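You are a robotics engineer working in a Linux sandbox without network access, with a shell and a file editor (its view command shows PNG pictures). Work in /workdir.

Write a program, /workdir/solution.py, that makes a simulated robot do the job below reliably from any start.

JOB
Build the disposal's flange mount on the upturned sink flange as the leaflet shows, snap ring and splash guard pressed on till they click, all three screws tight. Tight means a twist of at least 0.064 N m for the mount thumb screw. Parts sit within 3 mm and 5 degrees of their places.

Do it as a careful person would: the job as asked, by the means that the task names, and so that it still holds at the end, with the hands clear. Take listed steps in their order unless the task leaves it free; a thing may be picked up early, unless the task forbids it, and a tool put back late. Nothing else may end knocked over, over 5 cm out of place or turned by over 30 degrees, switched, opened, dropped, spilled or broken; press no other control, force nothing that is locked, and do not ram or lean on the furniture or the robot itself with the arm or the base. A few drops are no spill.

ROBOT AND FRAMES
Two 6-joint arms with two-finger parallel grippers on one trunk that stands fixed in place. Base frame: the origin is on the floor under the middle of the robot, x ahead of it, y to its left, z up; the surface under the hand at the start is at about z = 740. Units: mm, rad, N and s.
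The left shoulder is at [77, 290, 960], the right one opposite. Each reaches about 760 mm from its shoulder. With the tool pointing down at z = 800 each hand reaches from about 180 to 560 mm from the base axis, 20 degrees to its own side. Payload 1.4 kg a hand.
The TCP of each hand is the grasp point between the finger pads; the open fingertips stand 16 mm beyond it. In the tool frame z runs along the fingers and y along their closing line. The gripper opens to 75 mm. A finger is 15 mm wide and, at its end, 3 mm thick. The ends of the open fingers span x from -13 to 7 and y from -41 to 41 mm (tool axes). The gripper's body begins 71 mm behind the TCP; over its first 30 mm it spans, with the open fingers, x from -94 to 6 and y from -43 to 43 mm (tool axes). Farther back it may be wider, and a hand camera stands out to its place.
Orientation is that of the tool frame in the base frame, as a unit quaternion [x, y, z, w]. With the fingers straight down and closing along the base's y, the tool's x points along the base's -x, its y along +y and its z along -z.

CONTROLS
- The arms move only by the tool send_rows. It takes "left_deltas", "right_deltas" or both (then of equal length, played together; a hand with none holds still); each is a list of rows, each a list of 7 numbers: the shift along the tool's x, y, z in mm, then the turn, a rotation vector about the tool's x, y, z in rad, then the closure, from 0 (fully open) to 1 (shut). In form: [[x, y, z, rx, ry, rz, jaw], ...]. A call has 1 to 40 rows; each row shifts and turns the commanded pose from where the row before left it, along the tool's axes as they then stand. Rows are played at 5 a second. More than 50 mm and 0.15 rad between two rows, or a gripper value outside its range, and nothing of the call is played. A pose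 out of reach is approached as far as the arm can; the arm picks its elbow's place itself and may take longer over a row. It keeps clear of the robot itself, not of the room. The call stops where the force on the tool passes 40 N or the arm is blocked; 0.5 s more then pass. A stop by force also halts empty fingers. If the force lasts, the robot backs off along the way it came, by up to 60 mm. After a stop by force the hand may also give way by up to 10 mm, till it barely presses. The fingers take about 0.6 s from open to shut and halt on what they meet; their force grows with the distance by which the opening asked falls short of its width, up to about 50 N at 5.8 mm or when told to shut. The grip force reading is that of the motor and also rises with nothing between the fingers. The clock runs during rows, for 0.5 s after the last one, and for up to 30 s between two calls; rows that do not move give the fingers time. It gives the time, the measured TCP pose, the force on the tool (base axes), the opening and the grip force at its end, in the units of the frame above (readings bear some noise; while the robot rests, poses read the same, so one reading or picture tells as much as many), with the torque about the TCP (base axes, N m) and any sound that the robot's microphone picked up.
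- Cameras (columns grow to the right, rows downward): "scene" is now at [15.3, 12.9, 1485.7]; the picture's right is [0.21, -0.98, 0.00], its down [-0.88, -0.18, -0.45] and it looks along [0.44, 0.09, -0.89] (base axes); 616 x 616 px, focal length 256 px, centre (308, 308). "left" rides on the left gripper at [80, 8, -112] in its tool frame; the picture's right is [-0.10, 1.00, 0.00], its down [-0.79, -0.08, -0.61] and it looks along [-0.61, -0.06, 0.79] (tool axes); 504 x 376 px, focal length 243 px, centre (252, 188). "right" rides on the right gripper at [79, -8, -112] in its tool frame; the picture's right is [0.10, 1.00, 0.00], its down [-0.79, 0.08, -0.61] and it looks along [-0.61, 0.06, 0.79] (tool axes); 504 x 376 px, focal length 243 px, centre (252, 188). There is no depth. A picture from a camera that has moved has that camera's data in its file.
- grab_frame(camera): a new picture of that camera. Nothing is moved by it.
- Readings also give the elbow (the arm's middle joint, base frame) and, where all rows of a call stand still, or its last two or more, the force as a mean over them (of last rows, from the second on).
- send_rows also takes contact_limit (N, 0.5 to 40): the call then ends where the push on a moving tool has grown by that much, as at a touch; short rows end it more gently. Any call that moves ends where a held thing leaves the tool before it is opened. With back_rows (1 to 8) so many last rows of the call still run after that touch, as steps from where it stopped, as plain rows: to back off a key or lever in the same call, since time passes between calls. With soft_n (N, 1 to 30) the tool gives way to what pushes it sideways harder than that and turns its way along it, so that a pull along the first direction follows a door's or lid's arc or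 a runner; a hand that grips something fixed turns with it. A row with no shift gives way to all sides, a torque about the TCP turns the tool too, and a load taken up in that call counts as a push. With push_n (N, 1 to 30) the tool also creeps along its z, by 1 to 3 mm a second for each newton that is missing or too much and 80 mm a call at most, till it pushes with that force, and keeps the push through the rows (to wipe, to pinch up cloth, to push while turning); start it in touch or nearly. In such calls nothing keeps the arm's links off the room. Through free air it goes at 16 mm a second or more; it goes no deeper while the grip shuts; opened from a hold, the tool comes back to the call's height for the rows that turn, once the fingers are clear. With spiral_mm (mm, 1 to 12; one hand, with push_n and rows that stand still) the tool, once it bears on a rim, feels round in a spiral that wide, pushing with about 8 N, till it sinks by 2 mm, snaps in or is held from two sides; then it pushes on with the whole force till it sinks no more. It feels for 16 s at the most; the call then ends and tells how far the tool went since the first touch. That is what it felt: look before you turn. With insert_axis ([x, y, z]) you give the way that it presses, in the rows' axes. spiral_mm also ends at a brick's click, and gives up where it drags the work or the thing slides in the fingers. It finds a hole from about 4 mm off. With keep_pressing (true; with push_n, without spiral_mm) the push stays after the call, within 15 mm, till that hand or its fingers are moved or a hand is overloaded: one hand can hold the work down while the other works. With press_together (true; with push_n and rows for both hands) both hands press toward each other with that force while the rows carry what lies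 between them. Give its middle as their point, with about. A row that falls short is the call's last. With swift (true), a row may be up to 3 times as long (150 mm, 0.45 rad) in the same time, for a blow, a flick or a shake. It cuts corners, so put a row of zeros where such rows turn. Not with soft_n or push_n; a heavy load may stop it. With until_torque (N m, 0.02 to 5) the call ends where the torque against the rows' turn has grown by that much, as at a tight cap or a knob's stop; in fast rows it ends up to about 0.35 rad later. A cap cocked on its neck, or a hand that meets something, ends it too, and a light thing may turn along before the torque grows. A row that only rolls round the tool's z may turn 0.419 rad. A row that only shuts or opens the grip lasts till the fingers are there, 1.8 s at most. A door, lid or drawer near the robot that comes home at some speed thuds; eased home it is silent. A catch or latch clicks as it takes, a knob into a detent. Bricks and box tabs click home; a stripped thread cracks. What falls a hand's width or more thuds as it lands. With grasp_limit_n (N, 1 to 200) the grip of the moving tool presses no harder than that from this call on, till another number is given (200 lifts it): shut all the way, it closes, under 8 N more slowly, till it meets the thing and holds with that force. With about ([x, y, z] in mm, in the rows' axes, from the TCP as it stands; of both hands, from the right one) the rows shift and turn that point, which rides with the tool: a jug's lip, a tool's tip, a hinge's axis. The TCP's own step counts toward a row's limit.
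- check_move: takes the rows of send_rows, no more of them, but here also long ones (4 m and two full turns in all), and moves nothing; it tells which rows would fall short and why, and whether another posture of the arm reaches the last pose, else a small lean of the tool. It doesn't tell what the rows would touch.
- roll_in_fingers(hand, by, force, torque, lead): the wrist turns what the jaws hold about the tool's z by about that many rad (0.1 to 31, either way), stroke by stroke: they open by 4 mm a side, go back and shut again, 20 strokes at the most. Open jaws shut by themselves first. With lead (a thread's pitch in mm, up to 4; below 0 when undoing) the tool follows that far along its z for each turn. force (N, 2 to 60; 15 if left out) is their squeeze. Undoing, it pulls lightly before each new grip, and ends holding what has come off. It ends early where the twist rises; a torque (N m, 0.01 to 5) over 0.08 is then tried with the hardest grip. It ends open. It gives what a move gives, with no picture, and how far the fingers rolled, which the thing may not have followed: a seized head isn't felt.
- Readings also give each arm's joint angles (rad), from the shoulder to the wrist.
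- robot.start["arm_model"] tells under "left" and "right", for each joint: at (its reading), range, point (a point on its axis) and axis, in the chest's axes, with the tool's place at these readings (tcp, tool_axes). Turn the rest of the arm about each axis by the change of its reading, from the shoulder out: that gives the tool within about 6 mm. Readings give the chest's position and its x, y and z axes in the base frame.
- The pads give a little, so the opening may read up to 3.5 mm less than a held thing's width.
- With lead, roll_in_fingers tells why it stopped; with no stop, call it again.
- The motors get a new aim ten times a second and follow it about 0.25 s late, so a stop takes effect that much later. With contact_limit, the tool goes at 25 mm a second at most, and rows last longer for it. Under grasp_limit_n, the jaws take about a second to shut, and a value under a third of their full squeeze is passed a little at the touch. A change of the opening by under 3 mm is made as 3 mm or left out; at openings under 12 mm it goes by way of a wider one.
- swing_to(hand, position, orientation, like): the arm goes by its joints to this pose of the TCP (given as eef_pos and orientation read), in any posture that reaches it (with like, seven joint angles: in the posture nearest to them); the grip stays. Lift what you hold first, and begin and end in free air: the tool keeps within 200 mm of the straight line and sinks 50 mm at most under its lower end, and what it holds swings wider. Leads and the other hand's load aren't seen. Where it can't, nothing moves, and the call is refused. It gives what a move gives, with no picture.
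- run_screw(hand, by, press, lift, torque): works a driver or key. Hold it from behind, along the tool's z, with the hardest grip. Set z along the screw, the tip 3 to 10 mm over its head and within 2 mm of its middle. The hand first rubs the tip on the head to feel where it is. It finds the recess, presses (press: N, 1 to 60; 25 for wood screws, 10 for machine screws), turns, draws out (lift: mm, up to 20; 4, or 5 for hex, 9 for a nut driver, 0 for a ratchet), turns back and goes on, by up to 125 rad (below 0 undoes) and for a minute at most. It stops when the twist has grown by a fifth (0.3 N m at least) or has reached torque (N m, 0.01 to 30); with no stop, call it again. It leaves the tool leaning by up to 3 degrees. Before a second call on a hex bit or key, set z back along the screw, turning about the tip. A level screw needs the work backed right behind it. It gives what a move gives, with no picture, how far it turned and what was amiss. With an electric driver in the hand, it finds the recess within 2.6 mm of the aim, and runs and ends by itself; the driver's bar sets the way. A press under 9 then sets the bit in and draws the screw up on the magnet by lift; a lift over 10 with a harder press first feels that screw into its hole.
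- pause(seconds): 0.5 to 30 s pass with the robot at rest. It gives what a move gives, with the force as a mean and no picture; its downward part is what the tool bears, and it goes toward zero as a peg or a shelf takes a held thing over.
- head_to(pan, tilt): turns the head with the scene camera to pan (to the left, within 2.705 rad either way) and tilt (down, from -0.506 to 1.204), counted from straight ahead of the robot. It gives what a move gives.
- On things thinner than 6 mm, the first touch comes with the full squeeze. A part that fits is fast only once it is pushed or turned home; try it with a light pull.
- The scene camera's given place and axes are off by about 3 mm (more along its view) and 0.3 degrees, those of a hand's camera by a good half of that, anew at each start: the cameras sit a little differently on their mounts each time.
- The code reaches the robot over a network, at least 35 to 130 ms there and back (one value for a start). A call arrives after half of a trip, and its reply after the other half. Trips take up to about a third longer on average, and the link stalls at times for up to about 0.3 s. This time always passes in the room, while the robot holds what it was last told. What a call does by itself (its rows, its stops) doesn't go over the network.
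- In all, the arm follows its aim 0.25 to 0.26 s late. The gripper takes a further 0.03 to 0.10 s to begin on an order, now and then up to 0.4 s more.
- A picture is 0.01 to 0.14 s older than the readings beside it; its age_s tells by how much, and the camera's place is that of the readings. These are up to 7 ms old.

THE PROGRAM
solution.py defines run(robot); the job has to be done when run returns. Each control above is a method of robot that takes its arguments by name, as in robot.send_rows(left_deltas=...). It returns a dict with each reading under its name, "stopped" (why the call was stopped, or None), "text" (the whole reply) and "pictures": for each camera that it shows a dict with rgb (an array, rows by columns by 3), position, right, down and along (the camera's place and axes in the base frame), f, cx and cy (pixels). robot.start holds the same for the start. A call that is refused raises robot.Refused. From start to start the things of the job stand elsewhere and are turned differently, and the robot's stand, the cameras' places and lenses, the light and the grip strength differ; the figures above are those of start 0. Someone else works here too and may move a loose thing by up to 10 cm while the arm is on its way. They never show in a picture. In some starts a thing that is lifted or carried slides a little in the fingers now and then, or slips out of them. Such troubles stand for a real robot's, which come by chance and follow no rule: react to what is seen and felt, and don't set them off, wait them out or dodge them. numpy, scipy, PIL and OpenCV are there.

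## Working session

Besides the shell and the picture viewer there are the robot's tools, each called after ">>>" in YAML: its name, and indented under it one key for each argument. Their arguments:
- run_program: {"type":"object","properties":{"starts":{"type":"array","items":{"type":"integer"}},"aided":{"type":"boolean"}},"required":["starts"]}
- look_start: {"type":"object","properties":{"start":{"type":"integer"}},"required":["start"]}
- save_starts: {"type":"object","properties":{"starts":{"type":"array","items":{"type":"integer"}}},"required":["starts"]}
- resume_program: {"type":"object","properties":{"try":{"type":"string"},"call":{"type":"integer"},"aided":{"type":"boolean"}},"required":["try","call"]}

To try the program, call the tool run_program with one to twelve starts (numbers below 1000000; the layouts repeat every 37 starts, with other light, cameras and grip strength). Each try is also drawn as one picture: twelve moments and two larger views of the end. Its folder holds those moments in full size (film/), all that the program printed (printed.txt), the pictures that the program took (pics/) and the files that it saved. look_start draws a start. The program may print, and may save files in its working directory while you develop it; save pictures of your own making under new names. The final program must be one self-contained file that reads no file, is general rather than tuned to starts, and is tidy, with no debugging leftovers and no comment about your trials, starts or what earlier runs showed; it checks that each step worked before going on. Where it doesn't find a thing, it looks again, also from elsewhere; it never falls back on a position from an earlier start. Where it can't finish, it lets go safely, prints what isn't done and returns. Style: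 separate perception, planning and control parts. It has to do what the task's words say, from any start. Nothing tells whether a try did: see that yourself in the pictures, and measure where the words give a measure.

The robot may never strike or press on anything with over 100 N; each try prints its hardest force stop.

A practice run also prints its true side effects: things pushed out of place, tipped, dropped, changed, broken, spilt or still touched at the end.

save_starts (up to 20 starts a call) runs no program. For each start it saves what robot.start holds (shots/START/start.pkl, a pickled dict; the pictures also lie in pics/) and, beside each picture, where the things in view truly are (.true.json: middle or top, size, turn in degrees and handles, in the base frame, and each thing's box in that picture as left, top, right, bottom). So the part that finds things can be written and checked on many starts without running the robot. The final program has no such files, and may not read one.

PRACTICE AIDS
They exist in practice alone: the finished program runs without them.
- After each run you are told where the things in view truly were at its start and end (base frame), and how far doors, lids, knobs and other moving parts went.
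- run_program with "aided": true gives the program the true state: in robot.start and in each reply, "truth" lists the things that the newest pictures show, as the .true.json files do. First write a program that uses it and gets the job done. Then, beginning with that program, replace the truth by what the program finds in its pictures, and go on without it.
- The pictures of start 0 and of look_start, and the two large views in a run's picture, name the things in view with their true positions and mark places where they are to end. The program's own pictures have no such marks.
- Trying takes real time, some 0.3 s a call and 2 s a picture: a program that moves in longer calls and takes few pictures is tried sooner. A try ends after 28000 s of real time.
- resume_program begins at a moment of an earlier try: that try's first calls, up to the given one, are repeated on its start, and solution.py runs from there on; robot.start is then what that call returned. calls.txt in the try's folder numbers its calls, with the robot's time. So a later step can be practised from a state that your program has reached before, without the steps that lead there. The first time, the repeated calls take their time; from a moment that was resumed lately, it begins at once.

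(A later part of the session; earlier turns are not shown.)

```bash
cd /workdir; cat dev/x0.py
```

```text
def gaze(point, yaw, pitch, dist, side, ang=20, roll=0):
    R = turn(z=yaw * DEG) @ turn(y=-pitch * DEG) @ turn(x=roll * DEG) @ DOWN
    ray = R[:3, :3] @ [-math.sin(ang * DEG), 0, math.cos(ang * DEG)]
    return pose(R, np.array(point) - dist * ray - R[:3, :3] @ [80, 0, -112])
def rough(view, shape, guess, leeway, reach=24, step=12, **k):
    g = np.arange(-reach, reach + 1, step)
    f = max((fit_shape(view, shape, nudged(guess, np.r_[dx, dy, 0, 0, 0, 0]), leeway, (6, 4, 2.5, 1.5), **k) for dx in g for dy in g), key=lambda f: f.support * f.count ** .5)
    return fit_shape(view, shape, f.frame, leeway, (2.5, 1.5, 1, 1), prior=pose(guess, [*f.frame[:2, 3], guess[2, 3]]), **k)
def fingers(h):
    v = h.look(); v.blocked[:] = False
    f = fit_shape(v, finger_shape(h.opening), h.tool, [2, 2, 2, .002, .002, .002], (6, 4, 2.5, 1.5, 1, 1))
    h.calibration.mount = inverse(f.frame) @ v.camera
    LOG(h.side, 'fingers', f.support, offset(inverse(h.tool) @ f.frame, np.eye(4)))
def calibrate(robot, h, start):
    fingers(h)
    h.grip(0)
    sgn = 1 if h.side == 'left' else -1
    for name, shape, lst in (('upturned sink flange', BOARD, [(0, 10, 330), (-60, 10, 300), (60, 0, 300), (-sgn * 40, 30, 300), (-sgn * 110, 5, 290)]), ('backup ring tray' if sgn > 0 else 'mounting ring tray', TRAY, [(0, 10, 360), (-70, 0, 350), (70, 0, 350)])):
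        g = true_frame(truth(start, name)[0])
        for y, p, d in lst:
            T = gaze(g[:3, 3] + [0, 0, 20], y, p, d, h.side)
            if h.margin(T) < .05 or T[0, 3] < 225: LOG('skip', name, y, p); continue
            h.travel(T, 880); v = h.look()
            f = rough(v, shape, g, [30, 30, 15, .06, .06, .1], 20, 20)
            LOG(h.side, name, 'support %.2f' % f.support, f.count, fmt(f.frame))
            if f.support > .55: h.calibration.learn(h.joints, h.way, v.camera, f, TABLE, name); g = h.calibration.places[name]
            save_view(robot, v, 'cal', [(shape, f.frame)])
    LOG(h.calibration.values * np.where(Calibration.SPREAD < .1, 1000, 1))
def park(h): h.travel(pose(DOWN, (290, 330 if h.side == 'left' else -330, 960)), 920)
def checkpoint(robot, L, R, name, **more):
    st = {h.side: {k: v for k, v in h.__dict__.items() if k not in ('robot', 'kinematics', 'calibration')} for h in (L, R)}
    for h in (L, R): st[h.side]['cal'] = {k: v for k, v in h.calibration.__dict__.items() if k != 'kinematics'}
    pickle.dump(dict(st=st, n=robot.n, start=robot.start, more=more), open(name + '.pkl', 'wb')); LOG('CHECKPOINT', name, 'call', robot.n)
def restore(robot, path):
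    d = pickle.load(open(path, 'rb')); robot.start = d['start']; robot.n = d['n']; hs = []
    for side in ('left', 'right'):
        h = Hand(robot, side); h.calibration.__dict__.update(d['st'][side].pop('cal')); h.__dict__.update(d['st'][side]); hs.append(h)
    return (*hs, d['more'])
def pinch(radius, azimuth, tips, flip, x=0):
    return turn(z=azimuth) @ shift(radius, 0, tips + 16) @ turn(z=flip * math.pi / 2) @ DOWN @ shift(-x, 0, 0)
def plan(h, part, seats, grasps):
    best = max(((min(h.margin(part @ g), h.margin(shift(0, 0, 100) @ part @ g), h.margin(s @ g), h.margin(shift(0, 0, 80) @ s @ g)), i, j) for i, g in enumerate(grasps) for j, s in enumerate(seats)))
    LOG('plan', best); return grasps[best[1]], seats[best[2]], best[0]
def tlog(robot, *names):
    for t in robot.truth or []:
        if t['name'] in names: LOG('     truth', t['name'], t['centre'], t['yaw'], t['tilt'], t['foot_top_z'])
def pick(robot, h, name, shape, part, g, opening, tilt=.03, yl=.1, **opt):
    h.grip(opening)
    h.travel(shift(0, 0, 70) @ part @ g, 880)
    v = h.look(); f = rough(v, shape, part, [20, 20, 5, tilt, tilt, yl], 12); part = f.frame; LOG(name, 'sup %.2f %.2f' % (f.support, f.key_support), fmt(part)); tlog(robot, name); save_view(robot, v, 'pre', [(shape, part)])
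    h.move(shift(0, 0, 25) @ part @ g)
    v = h.look(); f = fit_shape(v, shape, part, [4, 4, 3, tilt, tilt, yl]); part = f.frame; LOG(name, 'sup %.2f %.2f' % (f.support, f.key_support), fmt(part)); save_view(robot, v, 'pre2', [(shape, part)])
    h.settle(part @ g, 1.0, run_up=22, tries=3)
    v = h.look(); f = fit_shape(v, shape, part, [4, 4, 3, tilt, tilt, yl]); LOG(name, 'before grip', fmt(f.frame), 'err', offset(h.tool, f.frame @ g))
    h.grip(0, **opt); LOG('opening', h.opening, 'grip', h.reply[h.side + '_gripper_force'], 'f', h.force)
    h.move(shift(0, 0, 60) @ h.tool, 10); LOG('lifted opening', h.opening, 'f', h.force)
    return held(robot, h, name, shape, inverse(g))
def inhand(v, h, shape, rel, others=()):
    tip = h.tool @ shift(0, 0, 11); base = shift(0, 0, -11) @ rel
    fs = [fit_shape(v, shape, tip @ turn(*(np.array(a) * .08)) @ base, [4, 4, 4, .08, .08, .08], (4, 2.5, 1.5, 1), others) for a in itertools.product((0, -1, 1), repeat=3)]
    f = max(fs, key=lambda f: f.support * f.count ** .5)
    return fit_shape(v, shape, f.frame, [4, 4, 4, .08, .08, .08], (1.5, 1, 1), others)
def held(robot, h, name, shape, rel):
    v = h.look(); f = inhand(v, h, shape, rel); r = inverse(h.tool) @ f.frame
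    LOG(name, 'held sup %.2f %.2f' % (f.support, f.key_support), fmt(f.frame), 'moved', offset(r, rel) * [1, 1, 1, 57, 57, 57]); tlog(robot, name); save_view(robot, v, 'held', [(shape, f.frame)])
    return r
def both(robot, h, name, shape, rel, board, tag='both'):
    v = h.look(); f = inhand(v, h, shape, rel, [(BOARD, board)]); rel2 = inverse(h.tool) @ f.frame
    b = fit_shape(v, BOARD, board, [5, 5, 3, .01, .01, .03], others=[(shape, f.frame)])
    LOG(name, 'sup %.2f %.2f board %.2f %.2f n%d' % (f.support, f.key_support, b.support, b.key_support, b.count), fmt(b.frame), 'rel', fmt(inverse(b.frame) @ f.frame), 'slid', offset(rel2, rel) * [1, 1, 1, 57, 57, 57], 'f', h.force); tlog(robot, name, 'upturned sink flange')
    save_view(robot, v, tag, [(shape, f.frame), (BOARD, b.frame, [(shape, f.frame)])])
    return rel2, b.frame
def hover(robot, h, name, shape, rel, board, at, tol=.8):
    h.travel(board @ shift(0, 0, 25) @ at @ inverse(rel), 890)
    v = h.look(); board = rough(v, BOARD, board, [20, 20, 3, .01, .01, .1], 0, others=[(shape, h.tool @ rel)]).frame
    for k in range(2):
        rel, board = both(robot, h, name, shape, rel, board)
        h.settle(board @ at @ inverse(rel), tol, tries=6, point=rel[:3, 3])
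    return both(robot, h, name, shape, rel, board)

def lug(angle, tips=4, x=2.5):
    return turn(z=angle) @ shift(LUG_RING + x, 0, tips + 16) @ DOWN
def untray(h):
    c = h.calibration; c.sightings = [s for s in c.sightings if 'tray' not in s[4]]; c.places = {k: v for k, v in c.places.items() if 'tray' not in k}
    for _ in range(4): c._improve(True)
    LOG(c.values * np.where(Calibration.SPREAD < .1, 1000, 1))
def both(robot, h, name, shape, rel, board, tag='both'):
    v = h.look(); f = inhand(v, h, shape, rel, [(BOARD, board)]); rel2 = inverse(h.tool) @ f.frame
    b = fit_shape(v, BOARD, board, [5, 5, 3, .02, .02, .03], others=[(shape, f.frame)])
    LOG(name, 'sup %.2f %.2f board %.2f %.2f n%d' % (f.support, f.key_support, b.support, b.key_support, b.count), fmt(b.frame), 'rel', fmt(inverse(b.frame) @ f.frame), 'slid', offset(rel2, rel) * [1, 1, 1, 57, 57, 57], 'f', h.force); tlog(robot, name, 'upturned sink flange')
    save_view(robot, v, tag, [(shape, f.frame), (BOARD, b.frame, [(shape, f.frame)])])
    return rel2, b.frame
def look_board(robot, h, board, *names):
    v = h.look(); b = fit_shape(v, BOARD, board, [5, 5, 3, .02, .02, .03]); LOG('board %.2f %.2f' % (b.support, b.key_support), fmt(b.frame), 'tip', apply(inverse(b.frame) @ h.tool, (6.6, 0, 16)), 'f', h.force); tlog(robot, *names)
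    save_view(robot, v, 'look', [(BOARD, b.frame)]); return b.frame
def resync(h):
    q = Rotation.from_matrix(h.reading[:3, :3]).as_quat()
    p = h.reading[:3, 3] + [0, 0, 0]
    h._read(h.robot.swing_to(hand=h.side, position=[float(x) for x in p], orientation=[float(x) for x in q])); h.aim = pose(Rotation.from_quat(q).as_matrix(), p)
    LOG('resync', offset(h.reading, h.aim), h.force)
def push(robot, h, T, n, rows=15):
    h.send([], rows, push_n=n); t = h.reply['text']; LOG('push', n, h.force, [l for l in t.split('\n') if 'mean' in l]); return t
def restore2(robot, path, n, moved):
    now = robot.start; L, R, m = restore(robot, path); robot.n = n
    for h in (L, R):
        h._read(now)
        if h.side in moved: h.aim = h.reading
    return L, R, m
def lean(yaw, pitch, x=1.0, tips=0.0):
    return turn(z=yaw) @ shift(0, 0, tips) @ DOWN @ turn(y=pitch) @ shift(-x, 0, -16)
def screwfit(robot, h, rel, board, tag='scr'):
    v = h.look(); head = h.tool @ rel @ shift(0, 0, 46)
    S = Shape(); S.rows = SCREW.rows - np.r_[0, 0, 46, np.zeros(11)]; S.posts = [(c, r, b - 46, t - 46, *o) for c, r, b, t, *o in SCREW.posts]; S.solids = [(c, i, o, b - 46, t - 46) for c, i, o, b, t in SCREW.solids]
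    f = fit_shape(v, S, head, [1.5, 1.5, .5, .04, .04, .001], (3, 2, 1.5, 1, 1)); fr = f.frame @ shift(0, 0, -46); rel2 = inverse(h.tool) @ fr
    b = fit_shape(v, BOARD, board, [5, 5, 3, .02, .02, .03])
    LOG('screw sup %.2f board %.2f' % (f.support, b.support), 'rel', fmt(inverse(b.frame) @ fr), 'slid', offset(rel2, rel) * [1, 1, 1, 57, 57, 57], 'f', h.force)
    for t in truth({'truth': robot.truth}, 'mount thumb screw'):
        if t['centre'][2] > 790: LOG('     truth', t['centre'], t['yaw'], t['tilt'], t['foot_top_z'])
    save_view(robot, v, tag, [(SCREW, fr), (BOARD, b.frame)]); return rel2, b.frame
```

```bash
cd /workdir; for i in 2 3 4 5 6 7 8 9 10; do echo "#### x$i"; cat dev/x$i.py; done; cat dev/lib.py dev/vm.py dev/tab.py
```

```text
#### x2
def run(robot):
    robot = Spy(robot); L, R, _ = restore(robot, '/workdir/runs/010_start7/cal.pkl')
    board = L.calibration.places['upturned sink flange']
    for name, shape, seat, grasps, yaws in (('fiber gasket', GASKET, 32, [pinch(74.3, 0, 5, f, 1) for f in (-1, 1)], [0]), ('backup ring', BACKUP_RING, 35, [pinch(66.6, a * DEG, 4.5, f, 1) for f in (-1, 1) for a in range(0, 360, 30)], np.arange(0, 360, 30) * DEG)):
        part = true_frame(truth(robot.start, name)[0])
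        g, s, m = plan(L, part, [board @ level(0, 0, seat, y) for y in yaws], grasps)
        if m < .05: g, s, m = plan(L, part, [board @ level(0, 0, seat, y * DEG) for y in range(0, 360, 30)], grasps)
        yaw = yaw_of(inverse(board) @ s)
        rel = pick(robot, L, name, shape, part, g, 22)
        rel, board = hover(robot, L, name, shape, rel, board, level(0, 0, 77, yaw))
        checkpoint(robot, L, R, 'hover' + name[0], rel=rel, board=board, yaw=yaw)
        for z in (71, 65, 50, seat + 1):
            L.move(board @ level(0, 0, z, yaw) @ inverse(rel), 3, contact_limit=6)
            rel, board = both(robot, L, name, shape, rel, board, 'down')
        L.grip(12); L.move(shift(0, 0, 70) @ L.tool, 10)
        both(robot, L, name, shape, inverse(L.tool) @ board @ level(0, 0, seat, yaw), board, 'done')
    park(L)
    checkpoint(robot, L, R, 'two', board=board)
#### x3
def run(robot):
    robot = Spy(robot); L, R, _ = restore(robot, '/workdir/runs/011_start7/two.pkl')
    board = R.calibration.places['upturned sink flange']
    name, shape, seat = 'mounting ring', MOUNTING_RING, 40
    grasps = [lug(a) for a in LUG_ANGLES]
    part = true_frame(truth(robot.start, name)[0])
    g, s, m = plan(R, part, [board @ level(0, 0, seat, y * DEG) for y in (0, 120, 240)], grasps)
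    yaw = yaw_of(inverse(board) @ s)
    rel = pick(robot, R, name, shape, part, g, 28)
    rel, board = hover(robot, R, name, shape, rel, board, level(0, 0, 78, yaw))
    for z in (71, 65, 50, seat):
        R.move(board @ level(0, 0, z, yaw) @ inverse(rel), 3, contact_limit=8)
        rel, board = both(robot, R, name, shape, rel, board, 'down')
    R.grip(22); R.move(shift(0, 0, 70) @ R.tool, 10)
    both(robot, R, name, shape, inverse(R.tool) @ board @ level(0, 0, seat, yaw), board, 'done')
    checkpoint(robot, L, R, 'three', board=board)
    name, shape = 'snap ring', SNAP_RING
    grasps = [shift(46.6 + 3, 0, 5 + 16) @ DOWN]
    part = true_frame(truth(robot.start, name)[0])
    g, s, m = plan(R, part, [board @ level(0, 0, 55, y * DEG) for y in range(0, 360, 30)], grasps)
    yaw = yaw_of(inverse(board) @ s)
    rel = pick(robot, R, name, shape, part, g, 28, tilt=.1)
    rel, board = hover(robot, R, name, shape, rel, board, level(0, 0, 78, yaw))
    checkpoint(robot, L, R, 'hovers', rel=rel, board=board, yaw=yaw)
    for z in (72, 67, 62, 57, 52):
        R.move(board @ level(0, 0, z, yaw) @ inverse(rel), 3, contact_limit=8)
        rel, board = both(robot, R, name, shape, rel, board, 'down')
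#### x4
def untray(h):
    c = h.calibration; c.sightings = [s for s in c.sightings if 'tray' not in s[4]]; c.places = {k: v for k, v in c.places.items() if 'tray' not in k}
    for _ in range(4): c._improve(True)
    LOG(c.values * np.where(Calibration.SPREAD < .1, 1000, 1))
def both(robot, h, name, shape, rel, board, tag='both'):
    v = h.look(); f = inhand(v, h, shape, rel, [(BOARD, board)]); rel2 = inverse(h.tool) @ f.frame
    b = fit_shape(v, BOARD, board, [5, 5, 3, .02, .02, .03], others=[(shape, f.frame)])
    LOG(name, 'sup %.2f %.2f board %.2f %.2f n%d' % (f.support, f.key_support, b.support, b.key_support, b.count), fmt(b.frame), 'rel', fmt(inverse(b.frame) @ f.frame), 'slid', offset(rel2, rel) * [1, 1, 1, 57, 57, 57], 'f', h.force); tlog(robot, name, 'upturned sink flange')
    save_view(robot, v, tag, [(shape, f.frame), (BOARD, b.frame, [(shape, f.frame)])])
    return rel2, b.frame
def run(robot):
    robot = Spy(robot); L, R, _ = restore(robot, '/workdir/runs/011_start7/two.pkl'); untray(R); untray(L)
    board = R.calibration.places['upturned sink flange']
    name, shape, seat = 'mounting ring', MOUNTING_RING, 40
    grasps = [pinch(46.6, a + d * DEG, 7, f, 1) for a in LUG_ANGLES for d in (35, 60, 85) for f in (-1, 1)]
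    part = true_frame(truth(robot.start, name)[0])
    g, s, m = plan(R, part, [board @ level(0, 0, seat, y * DEG) for y in (0, 120, 240)], grasps)
    yaw = yaw_of(inverse(board) @ s)
    rel = pick(robot, R, name, shape, part, g, 26)
    rel, board = hover(robot, R, name, shape, rel, board, level(0, 0, 78, yaw))
    for z in (72, 68):
        R.move(board @ level(0, 0, z, yaw) @ inverse(rel), 3, contact_limit=8)
        rel, board = both(robot, R, name, shape, rel, board, 'down')
    R.grip(18); R.move(shift(0, 0, 70) @ R.tool, 10)
    both(robot, R, name, shape, inverse(R.tool) @ board @ level(0, 0, seat, yaw), board, 'done')
    checkpoint(robot, L, R, 'three', board=board)
    name, shape = 'snap ring', SNAP_RING
    grasps = [pinch(46.6, 0, 6, f, 1) for f in (-1, 1)]
    part = true_frame(truth(robot.start, name)[0])
    g, s, m = plan(R, part, [board @ level(0, 0, 55, y * DEG) for y in range(0, 360, 30)], grasps)
    yaw = yaw_of(inverse(board) @ s)
    rel = pick(robot, R, name, shape, part, g, 22, tilt=.1)
    rel, board = hover(robot, R, name, shape, rel, board, level(0, 0, 78, yaw))
    checkpoint(robot, L, R, 'hovers', rel=rel, board=board, yaw=yaw)
    for z in (72, 68, 64):
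        R.move(board @ level(0, 0, z, yaw) @ inverse(rel), 3, contact_limit=8)
        rel, board = both(robot, R, name, shape, rel, board, 'down')
    R.grip(10); R.move(shift(0, 0, 70) @ R.tool, 10)
    both(robot, R, name, shape, inverse(R.tool) @ board @ level(0, 0, 55, yaw), board, 'done')
    checkpoint(robot, L, R, 'four', board=board, yaw=yaw)
#### x5
def run(robot):
    robot = Spy(robot); L, R, m = restore(robot, '/workdir/runs/013_start7/three.pkl'); board = m['board']
    name, shape = 'snap ring', SNAP_RING
    grasps = [pinch(46.6, 0, 7, f, 1) for f in (-1, 1)]
    part = true_frame(truth(robot.start, name)[0])
    g, s, m = plan(R, part, [board @ level(0, 0, 55, y * DEG) for y in range(0, 360, 30)], grasps)
    yaw = yaw_of(inverse(board) @ s)
    rel = pick(robot, R, name, shape, part, g, 22, tilt=.1, yl=.002)
    rel, board = hover(robot, R, name, shape, rel, board, level(0, 0, 78, yaw))
    checkpoint(robot, L, R, 'hovers', rel=rel, board=board, yaw=yaw)
    for z in (72, 68):
        R.move(board @ level(0, 0, z, yaw) @ inverse(rel), 3, contact_limit=8)
        rel, board = both(robot, R, name, shape, rel, board, 'down')
    R.grip(10); R.move(shift(0, 0, 70) @ R.tool, 10)
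    both(robot, R, name, shape, inverse(R.tool) @ board @ level(0, 0, 55, yaw), board, 'done')
    checkpoint(robot, L, R, 'four', board=board, yaw=yaw)
#### x6
def run(robot):
    robot = Spy(robot); L, R, m = restore(robot, '/workdir/runs/014_start7/four.pkl'); board = L.calibration.places['upturned sink flange']
    park(R); h = L
    h.grip(75); LOG(h.opening)
    P = lambda az, z: board @ turn(z=az * DEG) @ shift(20.0 + 6.6, 0, z + 16) @ DOWN
    az = max((a for a in range(0, 360, 10) if min(abs(wrap((a + s * 60 + 65) * DEG)) for s in (-1, 1)) > .5), key=lambda a: min(h.margin(P(a, 60)), h.margin(P(a, 110)))); LOG('az', az)
    T = lambda z: P(az, z)
    h.travel(T(95), 860); board = look_board(robot, h, board)
    h.settle(T(78), .7); board = look_board(robot, h, board)
    h.settle(T(78), .7); board = look_board(robot, h, board)
    for z in (66, 62, 59, 56, 53, 50, 46, 42, 38, 34, 30, 26, 22):
        h.move(T(z), 3, rest=2); t = h.reply['text']; look_board(robot, h, board, 'snap ring')
        if 'click' in t or h.force[2] > 32: break
    h.move(T(100)); look_board(robot, h, board, 'snap ring')
    checkpoint(robot, L, R, 'five', board=board)
#### x7
def run(robot):
    robot = Spy(robot); L, R, m = restore(robot, '/workdir/runs/019_start7/touch.pkl'); board = m['board']; h = L
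    T = lambda z: board @ shift(18.5 + 6.6, 0, z + 16) @ DOWN
    h.move(T(66), 3); h.move(T(58), 3); look_board(robot, h, board, 'snap ring')
    A = h.aim; rec = []
    for k in range(1, 40):
        ok = h.send([shift(0, 0, -4 * k) @ A], 3)
        qa = h.kinematics.solve(shift(0, 0, -4 * k) @ A); _, p, a = h.kinematics.forward(h.joints)
        F = np.array(h.reply['left_mean force']); tau = (np.cross(h.reading[:3, 3] - p, F) * a).sum(1) + a @ h.reply['left_wrist_torque']
        LOG(k * 4, F, 'dq', (h.joints - qa) * 1000, 'tau', tau, 'K', tau / (h.joints - qa))
        if not ok or F[2] > 39: break
    look_board(robot, h, board, 'snap ring')
#### x8
def run(robot):
    robot = Spy(robot); L, R, m = restore2(robot, '/workdir/runs/019_start7/touch.pkl', 340, ['left'])
    L.move(shift(0, 0, 50) @ L.tool); park(L); h = R
    board = R.calibration.places['upturned sink flange']
    part = true_frame(truth(robot.start, 'mount thumb screw')[2]); part = pose(place=part[:3, 3])
    h.grip(32); g = lean(-20 * DEG, 0, 1, 42.5)
    h.travel(shift(0, 0, 60) @ part @ g, 880)
    lee = [15, 15, 1, .003, .003, .001]
    for dz in (25, None):
        v = h.look(); f = rough(v, SCREW_IN_SLEEVE, part, lee, 12 if dz else 0, 4); part = f.frame; LOG('screw', f.support, f.key_support, fmt(part)); save_view(robot, v, 'pre', [(SCREW_IN_SLEEVE, part)])
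        if dz: h.move(shift(0, 0, dz) @ part @ g)
    h.settle(part @ g, .8, run_up=18)
    v = h.look(); f = fit_shape(v, SCREW_IN_SLEEVE, part, lee); save_view(robot, v, 'pre', [(SCREW_IN_SLEEVE, f.frame)]); rel = inverse(h.tool) @ f.frame; LOG(offset(rel, inverse(g)))
    h.grip(0); LOG(h.opening)
    h.move(shift(0, 0, 30) @ h.tool, 4); h.move(shift(0, 0, 50) @ h.tool)
    rel, _ = screwfit(robot, h, rel, board)
    # hole 210 deg
    hole = lambda z, a=210: turn(z=a * DEG) @ shift(LUG_RING, 0, z)
    yaws = [y for y in np.arange(0, 360, 10) * DEG if abs(wrap(y)) > 100 * DEG or 1]
    y = max(yaws, key=lambda y: min(h.margin(board @ hole(z, 330) @ turn(z=y) @ inverse(rel)) for z in (55, 90)))
    at = lambda z: board @ hole(z, 330) @ turn(z=y) @ inverse(rel); LOG('yaw', y / DEG, h.margin(at(90)))
    h.travel(at(85), 890)
    v = h.look(); board = rough(v, BOARD, board, [20, 20, 3, .02, .02, .1], 0).frame
    mr = fit_shape(v, MOUNTING_RING, board @ shift(0, 0, 40), [1, 1, .3, .002, .002, .05], others=[(BOARD, board)]); LOG('ring', mr.support, mr.key_support, fmt(inverse(board) @ mr.frame)); save_view(robot, v, 'ring', [(MOUNTING_RING, mr.frame, [(BOARD, board)])])
    ring = inverse(board) @ mr.frame; ring = level(*ring[:2, 3], 0, yaw_of(ring))
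    at = lambda z: board @ ring @ hole(z, 330) @ turn(z=y) @ inverse(rel); LOG('hole', (ring @ hole(56, 330))[:3, 3])
    for k in range(2):
        rel, board = screwfit(robot, h, rel, board); h.settle(at(59), .5, point=rel[:3, 3])
    rel, board = screwfit(robot, h, rel, board)
    checkpoint(robot, L, R, 'hover', board=board, rel=rel, ring=ring, y=y)
    for z in (56, 53, 50, 47, 44, 41):
        h.move(at(z), 3, rest=2); rel, board = screwfit(robot, h, rel, board)
        if h.force[2] > 4: break
    checkpoint(robot, L, R, 'in', board=board, rel=rel, ring=ring, y=y)
    h.move(at(z + 6)); h.grip(30); screwfit(robot, h, rel, board); h.move(shift(0, 0, 30) @ h.tool); screwfit(robot, h, inverse(h.tool) @ board @ ring @ hole(52, 330), board)
#### x9
def run(robot):
    robot = Spy(robot); L, R, m = restore(robot, '/workdir/runs/024_start7/in.pkl'); h = R
    board, rel, ring, y = (m[k] for k in ('board', 'rel', 'ring', 'y'))
    at = lambda z: board @ ring @ turn(z=330 * DEG) @ shift(LUG_RING, 0, z) @ turn(z=y) @ inverse(rel)
    h.move(at(46.5)); h.grip(30); h.move(shift(0, 0, 40) @ h.tool); park(R)
    resync(L); h = L; board = L.calibration.places['upturned sink flange']; h.grip(32)
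    tipz = 47.5; pitch = 0
    def G(yaw, z): return pose(place=apply(board @ ring @ turn(z=330 * DEG), (LUG_RING, 0, z + 42.5))) @ lean(yaw, pitch)
    ys = np.arange(-250, 250, 8) * DEG; heading = math.atan2(*(G(0, 0)[:2, 3] - h.kinematics.base[:2])[::-1])
    ys = heading + np.arange(-104, 105, 8) * DEG; ys = [y for y in ys if h.margin(G(y, 50)) > .08][::-1]; LOG(np.array(ys) / DEG)
    h.travel(G(ys[0], 80), 880); board = look_board(robot, h, board); h.move(G(ys[0], tipz), 5); board = look_board(robot, h, board)
    checkpoint(robot, L, R, 'turn', board=board, ring=ring)
    for k in range(15):
        h.grip(0, grasp_limit_n=10); o = h.opening
        for part in (ys[:14], ys[14:]):
            path = []
            for y in part: tipz = max(41, tipz - 8 / 360); path.append(h.joints_for(G(y, tipz)))
            h.follow(path, rest=2); q = h.kinematics.solve(h.aim)
            LOG(k, 'open', o, h.opening, 'err', offset(h.tool, G(y, tipz))[:3], 'f', h.force, 'tq', h.reply['left_wrist_torque'], 'dq', (q - h.joints) * 1000)
        h.grip(34); h.follow([h.joints_for(G(y, tipz)) for y in ys[::-2]], swift=True)
        v = h.look(); LOG('    ', [(t['centre'], t['yaw'], t['tilt']) for t in robot.truth if t['name'] in ('mount thumb screw', 'mounting ring', 'upturned sink flange') and abs(t['centre'][1]) < 100], 'err', offset(h.tool, G(ys[0], tipz))[:3])
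        if k % 6 == 0: save_view(robot, v, 'turn')
    checkpoint(robot, L, R, 'tight', board=board, ring=ring)
#### x10
def run(robot):
    robot = Spy(robot); h = Hand(robot, 'left'); R = Hand(robot, 'right'); park(R)
    G = lambda y: level(380, 100, 850, y * DEG) @ DOWN
    ys = np.arange(70, -131, -8)
    h.travel(G(ys[0]), 880); LOG('aim err', offset(h.reading, h.aim) * [1, 1, 1, 1e3, 1e3, 1e3])
    for mode in ('plain', 'swift', 'exact'):
        for k in range(4):
            if mode == 'exact':
                robot.send_rows(left_deltas=[[0, 0, 0, 0, 0, .4, 0]] * 8); h._read(robot.send_rows(left_deltas=[[0, 0, 0, 0, 0, -.4, 0]] * 8 + [[0] * 7]))
            else:
                h.follow([h.joints_for(G(y)) for y in ys[1:]])
                if mode == 'swift': h.follow([h.joints_for(G(y)) for y in ys[-2::-2]], swift=True)
                else: h.follow([h.joints_for(G(y)) for y in ys[-2::-1]])
            LOG(mode, k, robot.clock, offset(h.reading, h.aim) * [1, 1, 1, 1e3, 1e3, 1e3], (h.kinematics.solve(h.aim) - h.joints) * 1000)
    resync(h)
    for k in range(2):
        h.follow([h.joints_for(G(y)) for y in ys[1:]]); h.follow([h.joints_for(G(y)) for y in ys[-2::-1]])
        LOG('after', k, robot.clock, offset(h.reading, h.aim) * [1, 1, 1, 1e3, 1e3, 1e3], (h.kinematics.solve(h.aim) - h.joints) * 1000)
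import pickle, glob, sys, time
from PIL import Image
for _f in sorted(glob.glob('/workdir/src/[a-y]_*.py')): exec(compile(open(_f).read(), _f, 'exec'))
np.set_printoptions(precision=2, suppress=True, linewidth=170)
def load(f):
    d = pickle.load(open(f, 'rb')); d['pic'] = list(d['pictures'].values())[0]; return d
def truth(d, name): return [t for t in d['truth'] if t['name'] == name]
def overlay(view, rgb, items, sc=3, crop=True, size=None):
    im = cv2.resize(rgb, None, fx=sc, fy=sc, interpolation=cv2.INTER_CUBIC); allp = []
    for shape, frame, *o in items:
        rows, px, out = view.expect(shape, frame, *o); allp.append(px)
        for (u, v), r in zip(px, rows): cv2.circle(im, (int((u * sc - .5) * 16), int((v * sc - .5) * 16)), 14, (255, 0, 255) if not r[13] else (0, 255, 255), -1, cv2.LINE_AA, 4)
    px = np.vstack(allp)
    if crop and len(px):
        a = np.maximum((px.min(0) - 8) * sc, 0).astype(int); b = ((px.max(0) + 8) * sc).astype(int); im = im[a[1]:b[1], a[0]:b[0]]
    if size: k = size / max(im.shape[:2]); im = cv2.resize(im, None, fx=k, fy=k, interpolation=cv2.INTER_AREA if k < 1 else cv2.INTER_CUBIC)
    return im
def sheet(ims, cols, out='/workdir/m.png', rot=True, labels=None):
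    H = max(m.shape[0] for m in ims); W = max(m.shape[1] for m in ims)
    o = np.zeros((H * ((len(ims) + cols - 1) // cols), W * cols, 3), np.uint8)
    for i, m in enumerate(ims):
        m = np.ascontiguousarray(m[::-1, ::-1] if rot else m)
        if labels: cv2.putText(m, str(labels[i]), (3, 14), 0, 0.5, (255, 255, 0), 1, cv2.LINE_AA)
        o[(i // cols) * H:(i // cols) * H + m.shape[0], (i % cols) * W:(i % cols) * W + m.shape[1]] = m
    Image.fromarray(o).save(out)
import sys,glob,cv2,numpy as np
run,cols,sc=sys.argv[1],int(sys.argv[2]),float(sys.argv[3]); fs=sorted(glob.glob('/workdir/runs/%s/v*.jpg'%run))
sel=sys.argv[4:]
if sel:
    o=[]
    for s in sel:
        if ':' in s: a,b=map(int,s.split(':')); o+=[f for f in fs if a<=int(f.split('/')[-1][1:5])<=b]
        elif s.isdigit(): o+=[f for f in fs if int(f.split('/')[-1][1:5])==int(s)]
        else: o+=[f for f in fs if s in f.split('/')[-1]]
    fs=o
ims=[]
for f in fs:
    m=cv2.imread(f)[200:]; m=cv2.resize(m,None,fx=sc,fy=sc,interpolation=cv2.INTER_AREA if sc<1 else cv2.INTER_CUBIC); cv2.putText(m,f.split('/')[-1][:-4],(3,14),0,.5,(0,255,255),1,cv2.LINE_AA); ims.append(m)
H,W=ims[0].shape[:2]; o=np.zeros((H*((len(ims)+cols-1)//cols),W*cols,3),np.uint8)
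for i,m in enumerate(ims): o[i//cols*H:(i//cols+1)*H,i%cols*W:(i%cols+1)*W]=m
cv2.imwrite('/workdir/m.png',o)
import json,pickle,glob
import numpy as np
for s in range(40):
    th={}
    for c in ('scene','left','right'):
        d=json.load(open(f'shots/{s}/pics/000_{c}.true.json'))
        for t in d['things']:
            th.setdefault(t['name'],{})[tuple(t['centre'])]=t
    def g(n):
        return ' '.join(f"({t['centre'][0]:.0f},{t['centre'][1]:.0f},{t['centre'][2]:.0f}|{t['yaw']:.0f},t{t['tilt']})" for t in th.get(n,{}).values())
    d=pickle.load(open(f'shots/{s}/start.pkl','rb'))
    print(s,'H' if 'head pan, tilt' in d else '-','F',g('upturned sink flange'),'G',g('fiber gasket'),'B',g('backup ring'),'M',g('mounting ring'),'S',g('snap ring'),'SG',g('splash guard'),'L',g('flange mount leaflet'), set(th)-{'upturned sink flange','fiber gasket','backup ring','mounting ring','snap ring','splash guard','flange mount leaflet','mount thumb screw','mounting ring tray','backup ring tray'} or '')
```

View /workdir/start0/pics/000_scene.png

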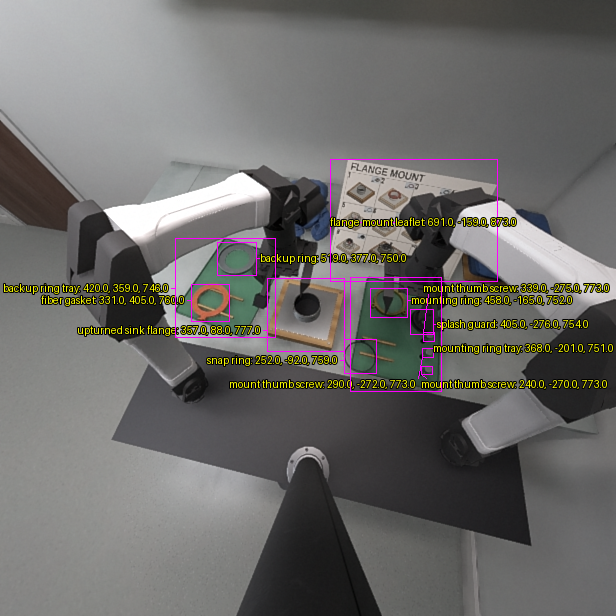

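```bash
cd /workdir; ls runs/027_start7 runs/026_start7 shots/0 shots/0/pics; cat runs/027_start7/out.txt | cut -c1-250 | head -80; python3 dev/tab.py
```

```text
runs/026_start7:
calls.txt
film
film.png
out.txt
pics
printed.txt
solution.py
tight.pkl
turn.pkl
v0404_look.jpg
v0406_look.jpg
v0412_turn.jpg
v0448_turn.jpg
v0484_turn.jpg

runs/027_start7:
calls.txt
film
film.png
out.txt
pics
printed.txt
solution.py
tight.pkl
turn.pkl
v0405_look.jpg
v0407_look.jpg
v0413_turn.jpg
v0449_turn.jpg
v0485_turn.jpg

shots/0:
pics
start.pkl

shots/0/pics:
000_left.json
000_left.png
000_left.true.json
000_right.json
000_right.png
000_right.true.json
000_scene.json
000_scene.png
000_scene.true.json
resync [-1.3 -0.1 -0.6  0.   0.   0. ] [-1.7  0.1 -0.2]
[  56.22   48.22   40.22   32.22   24.22   16.22    8.22    0.22   -7.78  -15.78  -23.78  -31.78  -39.78  -47.78  -55.78  -63.78  -71.78  -79.78  -87.78  -95.78 -103.78 -111.78 -119.78 -127.78
 -135.78 -143.78 -151.78]
board 0.86 0.81 [372.4 27.2 739.7 | yaw -77.1 tilt 0.1,0.1] tip [ 52.5  -33.6  123.83] f [-1.2  0.9 -0.9]
board 0.83 0.74 [372.3 27.7 739.4 | yaw -77.0 tilt 0.0,0.1] tip [ 52.68 -33.86  89.23] f [0.6 0.6 0.2]
CHECKPOINT turn call 407
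0 open 19.0 19.0 err [-0.41  0.19 -3.52] f [ 1.2 -0.6 -0.9] tq [0.04, -0.05, -0.01] dq [  3.38   5.26 -13.1   11.36   5.54 -10.27]
0 open 19.0 19.0 err [-1.46 -1.34 -2.98] f [ 0.8 -1.   1.2] tq [-0.03, -0.04, 0.05] dq [  0.73 -23.53  20.63 -13.38  -3.57 -11.9 ]
     [([368.0, 29.0, 777.0], -78.0, 0), ([375.0, 30.0, 788.0], -80.0, 0), ([349.0, -25.0, 812.0], 32.0, 0)] err [-3.59 -1.94 -2.83]
1 open 19.2 19.1 err [-1.38  1.77 -2.86] f [-2.6  1.6  0.1] tq [0.02, 0.01, 0.04] dq [-0.71  0.15 -4.91 -3.84  8.68 -9.37]
1 open 19.2 18.8 err [-0.52 -0.09 -3.08] f [ 1.4 -1.3 -0.2] tq [-0.07, -0.05, 0.02] dq [  0.04 -21.4   14.54  -8.52  -0.18 -10.72]
     [([368.0, 29.0, 777.0], -78.0, 0), ([375.0, 30.0, 788.0], -80.0, 0), ([348.0, -25.0, 812.0], -172.0, 0)] err [-3.19 -1.31 -3.43]
2 open 19.0 18.8 err [-1.97  2.5  -3.78] f [-3.   2.9  0.7] tq [0.0, -0.06, 0.05] dq [  0.71   0.69 -10.15  -2.04  12.1   -9.68]
2 open 19.0 18.8 err [-0.11 -0.15 -3.68] f [ 1.  -1.5  0. ] tq [-0.08, -0.04, 0.03] dq [  1.73 -21.95  13.38  -5.8    2.43  -7.08]
     [([368.0, 29.0, 777.0], -78.0, 0), ([375.0, 30.0, 788.0], -80.0, 0), ([349.0, -25.0, 811.0], -19.0, 0)] err [-3.89 -1.9  -4.37]
3 open 18.8 18.8 err [-1.96  2.2  -4.3 ] f [-1.8  3.   0.3] tq [-0.06, 0.0, 0.04] dq [ -0.62  -5.33  -1.62  -7.89   9.23 -11.81]
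3 open 18.8 19.0 err [-0.33 -0.02 -4.06] f [-0.4 -1.6 -0.5] tq [-0.01, 0.0, 0.03] dq [  0.4  -18.38   5.06   2.35  -0.48  -6.52]
     [([368.0, 29.0, 777.0], -78.0, 0), ([374.0, 29.0, 788.0], -80.0, 0), ([348.0, -25.0, 811.0], 133.0, 0)] err [-3.6  -2.18 -4.25]
4 open 18.8 18.8 err [-2.77  2.41 -4.98] f [-1.7  2.5  0.2] tq [0.01, -0.05, 0.05] dq [ -2.47  -0.73 -12.67  -0.32   6.65 -13.7 ]
4 open 18.8 18.8 err [-0.72 -0.23 -4.88] f [ 1.1 -1.6 -0.5] tq [-0.06, -0.09, -0.01] dq [ -1.55 -24.63  12.13  -3.93  -2.78 -10.36]
     [([368.0, 29.0, 777.0], -78.0, 0), ([374.0, 29.0, 788.0], -81.0, 0), ([348.0, -25.0, 810.0], -76.0, 0)] err [-4.2  -2.16 -4.84]
5 open 19.0 19.0 err [-1.87  2.35 -4.79] f [-1.5  0.9  0. ] tq [0.01, -0.04, 0.03] dq [  0.24  -2.13  -9.06  -1.02  10.29 -12.8 ]
5 open 19.0 19.0 err [-0.91 -0.2  -4.59] f [ 1.9 -1.   0.2] tq [0.0, 0.05, 0.03] dq [  0.13 -21.53   8.9   -1.69   2.44  -8.68]
     [([368.0, 29.0, 777.0], -78.0, 0), ([375.0, 29.0, 788.0], -81.0, 0), ([348.0, -25.0, 809.0], 75.0, 0)] err [-4.11 -2.64 -4.96]
6 open 19.1 19.1 err [-2.66  2.84 -5.02] f [-2.4  2.1 -0.6] tq [-0.02, 0.0, 0.02] dq [ -0.28  -5.74  -4.43  -8.34  10.81 -11.37]
6 open 19.1 19.1 err [-0.14 -0.07 -4.88] f [ 1.7 -0.5 -0.4] tq [-0.01, -0.02, 0.04] dq [  0.29 -22.79   9.14   0.91  -1.25 -12.44]
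     [([368.0, 29.0, 777.0], -78.0, 0), ([374.0, 29.0, 788.0], -81.0, 0), ([348.0, -26.0, 809.0], -134.0, 0)] err [-4.91 -2.63 -5.56]
7 open 18.7 18.8 err [-2.57  2.06 -5.5 ] f [-1.3  2.1 -0.1] tq [0.0, -0.05, 0.06] dq [ -2.49  -3.38  -9.79  -0.54   6.69 -15.55]
7 open 18.7 18.8 err [-1.13 -0.18 -5.59] f [ 2.1 -1.9  0.7] tq [-0.05, -0.05, 0.06] dq [ -2.28 -24.91   9.67  -1.15  -2.77 -13.04]
     [([368.0, 29.0, 777.0], -78.0, 0), ([375.0, 29.0, 788.0], -81.0, 0), ([348.0, -25.0, 808.0], 16.0, 0)] err [-4.31 -3.02 -5.27]
8 open 18.8 18.8 err [-3.46  2.45 -6.13] f [-1.1  1.2  0.5] tq [0.0, 0.03, 0.05] dq [ -4.18  -8.46  -4.16  -8.21   5.41 -12.67]
8 open 18.8 18.8 err [-0.74  0.16 -5.96] f [ 1.6 -0.4  0.1] tq [0.0, -0.04, 0.02] dq [ -2.18 -21.87   2.19   6.62  -5.7   -9.09]
     [([368.0, 29.0, 777.0], -78.0, 0), ([374.0, 29.0, 788.0], -81.0, 0), ([347.0, -25.0, 808.0], 166.0, 0)] err [-5.61 -2.81 -5.25]
9 open 19.1 19.1 err [-2.08  2.09 -5.48] f [-1.8  2.4  0.4] tq [-0.01, 0.03, 0.04] dq [ -2.14  -2.76 -10.55   1.4    5.84 -13.41]
9 open 19.1 19.0 err [-1.12 -0.34 -5.7 ] f [ 2.4 -0.3 -0.2] tq [-0.11, -0.01, 0.02] dq [ -1.53 -24.83   9.5    0.02  -0.16 -14.23]
     [([368.0, 29.0, 777.0], -78.0, 0), ([374.0, 29.0, 788.0], -81.0, 0), ([347.0, -25.0, 807.0], -44.0, 0)] err [-5.12 -2.79 -6.27]
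10 open 18.8 18.8 err [-6.42  2.45 -6.51] f [-2.5  2.8  0.6] tq [0.01, 0.04, 0.04] dq [ -5.46 -10.27  -4.18 -15.63  14.   -18.08]
   [470 t=686 send_rows {}] stopped in row 14 (left hand): the held thing left the tool; the commanded pose is now the measured one ['stopped in row 14 (left hand): the held thing left the tool; the commanded pose is now the measured one']
10 open 18.8 0.8 err [-13.33  -6.05  -8.03] f [-2.9 -0.4  0.6] tq [-0.02, 0.03, 0.01] dq [0. 0. 0. 0. 0. 0.]
     [([368.0, 29.0, 777.0], -78.0, 0), ([375.0, 30.0, 788.0], -82.0, 0), ([347.0, -24.0, 807.0], -122.0, 0)] err [-2.61 -0.7  -2.81]
   [475 t=697 send_rows {}] stopped in row 16 (left hand): the held thing left the tool; the commanded pose is now the measured one ['stopped in row 16 (left hand): the held thing left the tool; the commanded pose is now the measured one']
11 open 19.0 0.0 err [2.45 0.98 2.44] f [-0.1  0.6  0.4] tq [0.01, -0.01, 0.02] dq [0. 0. 0. 0. 0. 0.]
11 open 19.0 0.0 err [ 0.84 -0.51 -2.86] f [ 1.2 -1.9 -0.3] tq [0.0, -0.01, 0.03] dq [  2.11 -15.76   5.46   5.63  -0.    -6.83]
     [([368.0, 29.0, 777.0], -78.0, 0), ([373.0, 26.0, 788.0], -107.0, 0), ([325.0, -11.0, 807.0], -147.0, 0)] err [ 3.8   5.38 -1.67]
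12 open 0.0 0.0 err [2.75 2.08 1.48] f [-2.5  2.4  0.5] tq [-0.01, 0.0, 0.01] dq [  3.04  15.86 -13.27   8.9   -0.05  -4.16]
12 open 0.0 0.0 err [-1.96 -0.48 -4.27] f [ 1.9 -1.9  0.6] tq [0.05, -0.03, -0.01] dq [  0.99 -21.03  10.91  -6.25  -3.57  -7.75]
     [([368.0, 29.0, 777.0], -78.0, 0), ([373.0, 26.0, 788.0], -112.0, 0), ([322.0, -6.0, 807.0], -153.0, 0)] err [-3.23 -1.29 -4.3 ]
13 open 0.0 0.0 err [1.28 0.97 1.39] f [-0.8  1.3  0.8] tq [-0.01, -0.04, 0.05] dq [ 3.91 13.41 -9.51  5.   -1.88 -7.71]
13 open 0.0 0.0 err [-1.91  1.14 -4.68] f [ 1.4 -1.1 -1.1] tq [-0.02, 0.0, 0.02] dq [  0.15 -20.36   6.58  -4.92   1.16 -14.9 ]
     [([368.0, 29.0, 777.0], -78.0, 0), ([374.0, 27.0, 788.0], -115.0, 0), ([321.0, -3.0, 807.0], -155.0, 0)] err [-3.81 -1.51 -3.44]
14 open 0.0 0.0 err [2.57 2.48 1.04] f [-1.9  1.2 -0.1] tq [0.01, -0.03, 0.01] dq [ 4.68 10.68 -6.36  1.69  2.32 -8.73]
14 open 0.0 0.0 err [-2.55 -0.27 -5.07] f [ 0.8 -1.7 -0.5] tq [0.03, 0.02, 0.03] dq [  0.86 -20.75   7.37  -3.76  -1.73  -7.86]
     [([368.0, 29.0, 777.0], -78.0, 0), ([374.0, 27.0, 788.0], -115.0, 0), ([321.0, -3.0, 807.0], -156.0, 0)] err [-3.62 -1.81 -3.43]
CHECKPOINT tight call 497
0 H F (357,88,777|88,t0) G (331,405,760|-179,t0) B (519,377,750|134,t0) M (458,-165,752|-93,t0) S (252,-92,759|-2,t1) SG (405,-276,754|-93,t0) L (691,-159,873|-94,t0) 
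1 - F (487,87,777|-18,t0) G (428,448,760|65,t1) B (593,361,750|-93,t0) M (619,-180,752|-85,t0) S (381,-192,759|139,t1) SG (579,-297,754|-85,t0) L  
2 - F (443,87,777|-94,t0) G (330,392,759|-82,t1) B (548,295,750|178,t0) M (491,-196,752|-159,t0) S (282,-196,759|107,t1) SG (458,-324,754|-99,t0) L  
3 H F (359,30,777|-161,t0) G (305,402,760|63,t1) B (491,358,750|175,t0) M (459,-203,752|-87,t0) S (285,-197,759|-87,t0) SG (416,-318,754|-87,t0) L (715,-199,873|-92,t0) 
4 - F (331,98,777|88,t0) G (276,384,759|102,t1) B (506,404,750|-171,t0) M (466,-202,752|-93,t0) S (325,-150,759|74,t1) SG (412,-313,754|-93,t0) L (753,-149,873|-93,t0) 
5 H F (489,-24,777|-83,t0) G (387,193,759|-73,t1) B (585,311,750|108,t0) M (578,-277,752|-95,t0) S (332,-276,759|143,t1) SG (520,-385,754|-95,t0) L  
6 - F (460,88,777|-92,t0) G (373,348,760|4,t0) B (546,396,750|-100,t0) M (510,-177,752|-91,t0) S (277,-112,757|-77,t11) SG (459,-289,754|-91,t0) L  
7 - F (368,29,777|-78,t0) G (227,335,760|81,t1) B (439,296,750|-92,t0) M (462,-207,752|-89,t0) S (329,-178,756|177,t5) SG (416,-321,754|-89,t0) L  
8 H F (497,111,777|0,t0) G (358,436,759|175,t6) B (575,332,750|78,t0) M (558,-139,752|5,t0) S (335,-128,759|-69,t1) SG (503,-272,754|-97,t0) L  
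9 H F (421,85,777|-65,t0) G (375,335,758|162,t5) B (576,401,750|-73,t0) M (550,-164,752|-87,t0) S (367,-138,759|86,t1) SG (508,-280,754|-87,t0) L  
10 - F (543,88,777|-104,t0) G (451,363,760|-31,t0) B (647,368,750|152,t0) M (612,-190,752|-93,t0) S (367,-123,756|-175,t11) SG (557,-301,754|-93,t0) L  
11 H F (419,36,777|177,t0) G (366,274,760|-134,t1) B (578,341,750|-179,t0) M (576,-241,752|-92,t0) S (416,-177,759|-113,t1) SG (524,-353,754|-92,t0) L  
12 H F (465,19,777|-83,t0) G (341,238,760|-87,t1) B (519,287,750|-76,t0) M (517,-249,752|-90,t0) S (381,-235,758|-20,t8) SG (468,-362,754|-90,t0) L  
13 - F (526,33,777|-86,t0) G (413,302,760|-79,t0) B (613,328,750|-134,t0) M (629,-228,752|-93,t0) S (497,-171,759|153,t1) SG (576,-339,754|-93,t0) L  
14 - F (484,56,777|-94,t0) G (360,385,760|-14,t1) B (557,365,750|-19,t0) M (563,-219,752|-92,t0) S (319,-140,755|151,t9) SG (510,-331,754|-92,t0) L  
15 - F (423,87,777|92,t0) G (316,293,760|-36,t1) B (523,362,750|-89,t0) M (512,-152,752|-39,t0) S (280,-186,758|78,t8) SG (470,-294,754|-95,t0) L  
16 - F (340,-23,777|-170,t0) G (291,198,760|67,t1) B (492,268,750|-85,t0) M (464,-269,752|-87,t0) S (220,-261,759|26,t1) SG (421,-384,754|-87,t0) L (726,-265,873|-94,t0) 
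17 H F (432,2,777|-84,t0) G (298,297,760|144,t0) B (485,312,750|-16,t0) M (511,-235,752|-85,t0) S (333,-190,759|174,t1) SG (472,-352,754|-85,t0) L  
18 - F (361,96,777|-100,t0) G (265,358,760|-164,t1) B (476,364,750|-73,t0) M (475,-171,752|-93,t0) S (319,-107,759|15,t1) SG (420,-282,754|-93,t0) L  
19 - F (473,-34,777|83,t0) G (408,210,760|39,t1) B (586,263,750|-89,t0) M (536,-263,752|-178,t0) S (327,-255,759|-84,t1) SG (506,-392,754|-96,t0) L  
20 H F (387,75,777|-6,t0) G (295,429,759|-77,t1) B (505,353,750|-97,t0) M (495,-142,752|-57,t0) S (345,-164,758|77,t8) SG (478,-277,754|-93,t0) L  
21 - F (408,28,777|-163,t0) G (319,379,760|-141,t1) B (517,299,750|0,t0) M (488,-216,752|-160,t0) S (305,-244,757|169,t7) SG (455,-347,754|-88,t0) L  
22 - F (444,77,777|-6,t0) G (394,312,758|-46,t5) B (582,371,750|-76,t0) M (543,-178,752|-58,t0) S (349,-184,759|29,t1) SG (509,-314,754|-93,t0) L  
23 - F (421,88,777|-78,t0) G (438,358,760|102,t0) B (595,334,750|4,t0) M (571,-142,752|-88,t0) S (340,-125,759|38,t1) SG (526,-256,754|-88,t0) L  
24 - F (445,88,777|-92,t0) G (388,319,758|-144,t6) B (600,371,750|177,t0) M (600,-173,752|-87,t0) S (457,-135,759|-23,t1) SG (558,-289,754|-87,t0) L  
25 - F (402,94,777|103,t0) G (321,349,760|27,t0) B (503,363,750|-89,t0) M (523,-200,752|-97,t0) S (350,-146,759|-1,t0) SG (460,-306,754|-97,t0) L  
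26 H F (390,103,777|-95,t0) G (310,367,760|-94,t0) B (468,364,750|-94,t0) M (463,-159,752|-87,t0) S (228,-187,759|-31,t1) SG (421,-274,754|-87,t0) L (720,-164,873|-92,t0) 
27 - F (413,91,777|-86,t0) G (326,456,760|-66,t1) B (492,358,750|-94,t0) M (457,-204,752|-94,t0) S (275,-211,756|10,t6) SG (401,-313,754|-94,t0) L (716,-146,873|-87,t0) 
28 - F (465,97,777|-86,t0) G (351,341,760|-93,t1) B (563,403,750|49,t0) M (565,-155,752|-92,t0) S (320,-114,759|-159,t1) SG (512,-266,754|-92,t0) L  
29 - F (317,77,777|81,t0) G (294,376,760|123,t0) B (464,344,750|-94,t0) M (469,-166,752|-91,t0) S (232,-185,759|-97,t1) SG (419,-278,754|-91,t0) L  
30 - F (377,92,777|-15,t0) G (334,359,760|99,t1) B (550,404,750|165,t0) M (482,-130,752|-177,t0) S (276,-116,759|35,t1) SG (447,-266,754|-90,t0) L (735,-159,873|-93,t0) 
31 - F (465,90,777|100,t0) G (329,430,759|24,t1) B (513,349,750|-91,t0) M (516,-153,752|-17,t0) S (269,-140,758|171,t13) SG (467,-287,754|-85,t0) L (765,-156,873|-103,t0) 
32 H F (460,30,777|-90,t0) G (318,391,760|49,t1) B (517,317,750|-92,t0) M (510,-208,752|-89,t0) S (262,-119,754|-36,t8) SG (463,-322,754|-89,t0) L  
33 - F (375,73,777|168,t0) G (358,425,760|7,t1) B (556,328,750|151,t0) M (511,-179,752|-91,t0) S (276,-145,759|-133,t1) SG (461,-291,754|-91,t0) L  
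34 - F (456,28,777|-94,t0) G (324,248,760|105,t1) B (530,296,750|-95,t0) M (518,-190,752|-92,t0) S (323,-177,757|17,t6) SG (465,-301,754|-92,t0) L  
35 - F (369,77,777|-72,t0) G (351,439,759|122,t1) B (519,316,750|-4,t0) M (525,-161,752|-91,t0) S (341,-171,758|5,t8) SG (475,-273,754|-91,t0) L  
36 - F (384,33,777|166,t0) G (273,306,760|3,t1) B (486,317,750|-85,t0) M (475,-256,752|-97,t0) S (273,-260,756|156,t5) SG (414,-363,754|-97,t0) L  
37 - F (357,88,777|88,t0) G (331,405,760|-179,t0) B (519,377,750|134,t0) M (458,-165,752|-93,t0) S (252,-92,759|-2,t1) SG (405,-276,754|-93,t0) L (691,-159,873|-94,t0) 
38 H F (487,87,777|-18,t0) G (428,448,760|65,t1) B (593,361,750|-93,t0) M (619,-180,752|-85,t0) S (381,-192,759|139,t1) SG (579,-297,754|-85,t0) L  
39 - F (443,87,777|-94,t0) G (330,392,759|-82,t1) B (548,295,750|178,t0) M (491,-196,752|-159,t0) S (282,-196,759|107,t1) SG (458,-324,754|-99,t0) L  
```

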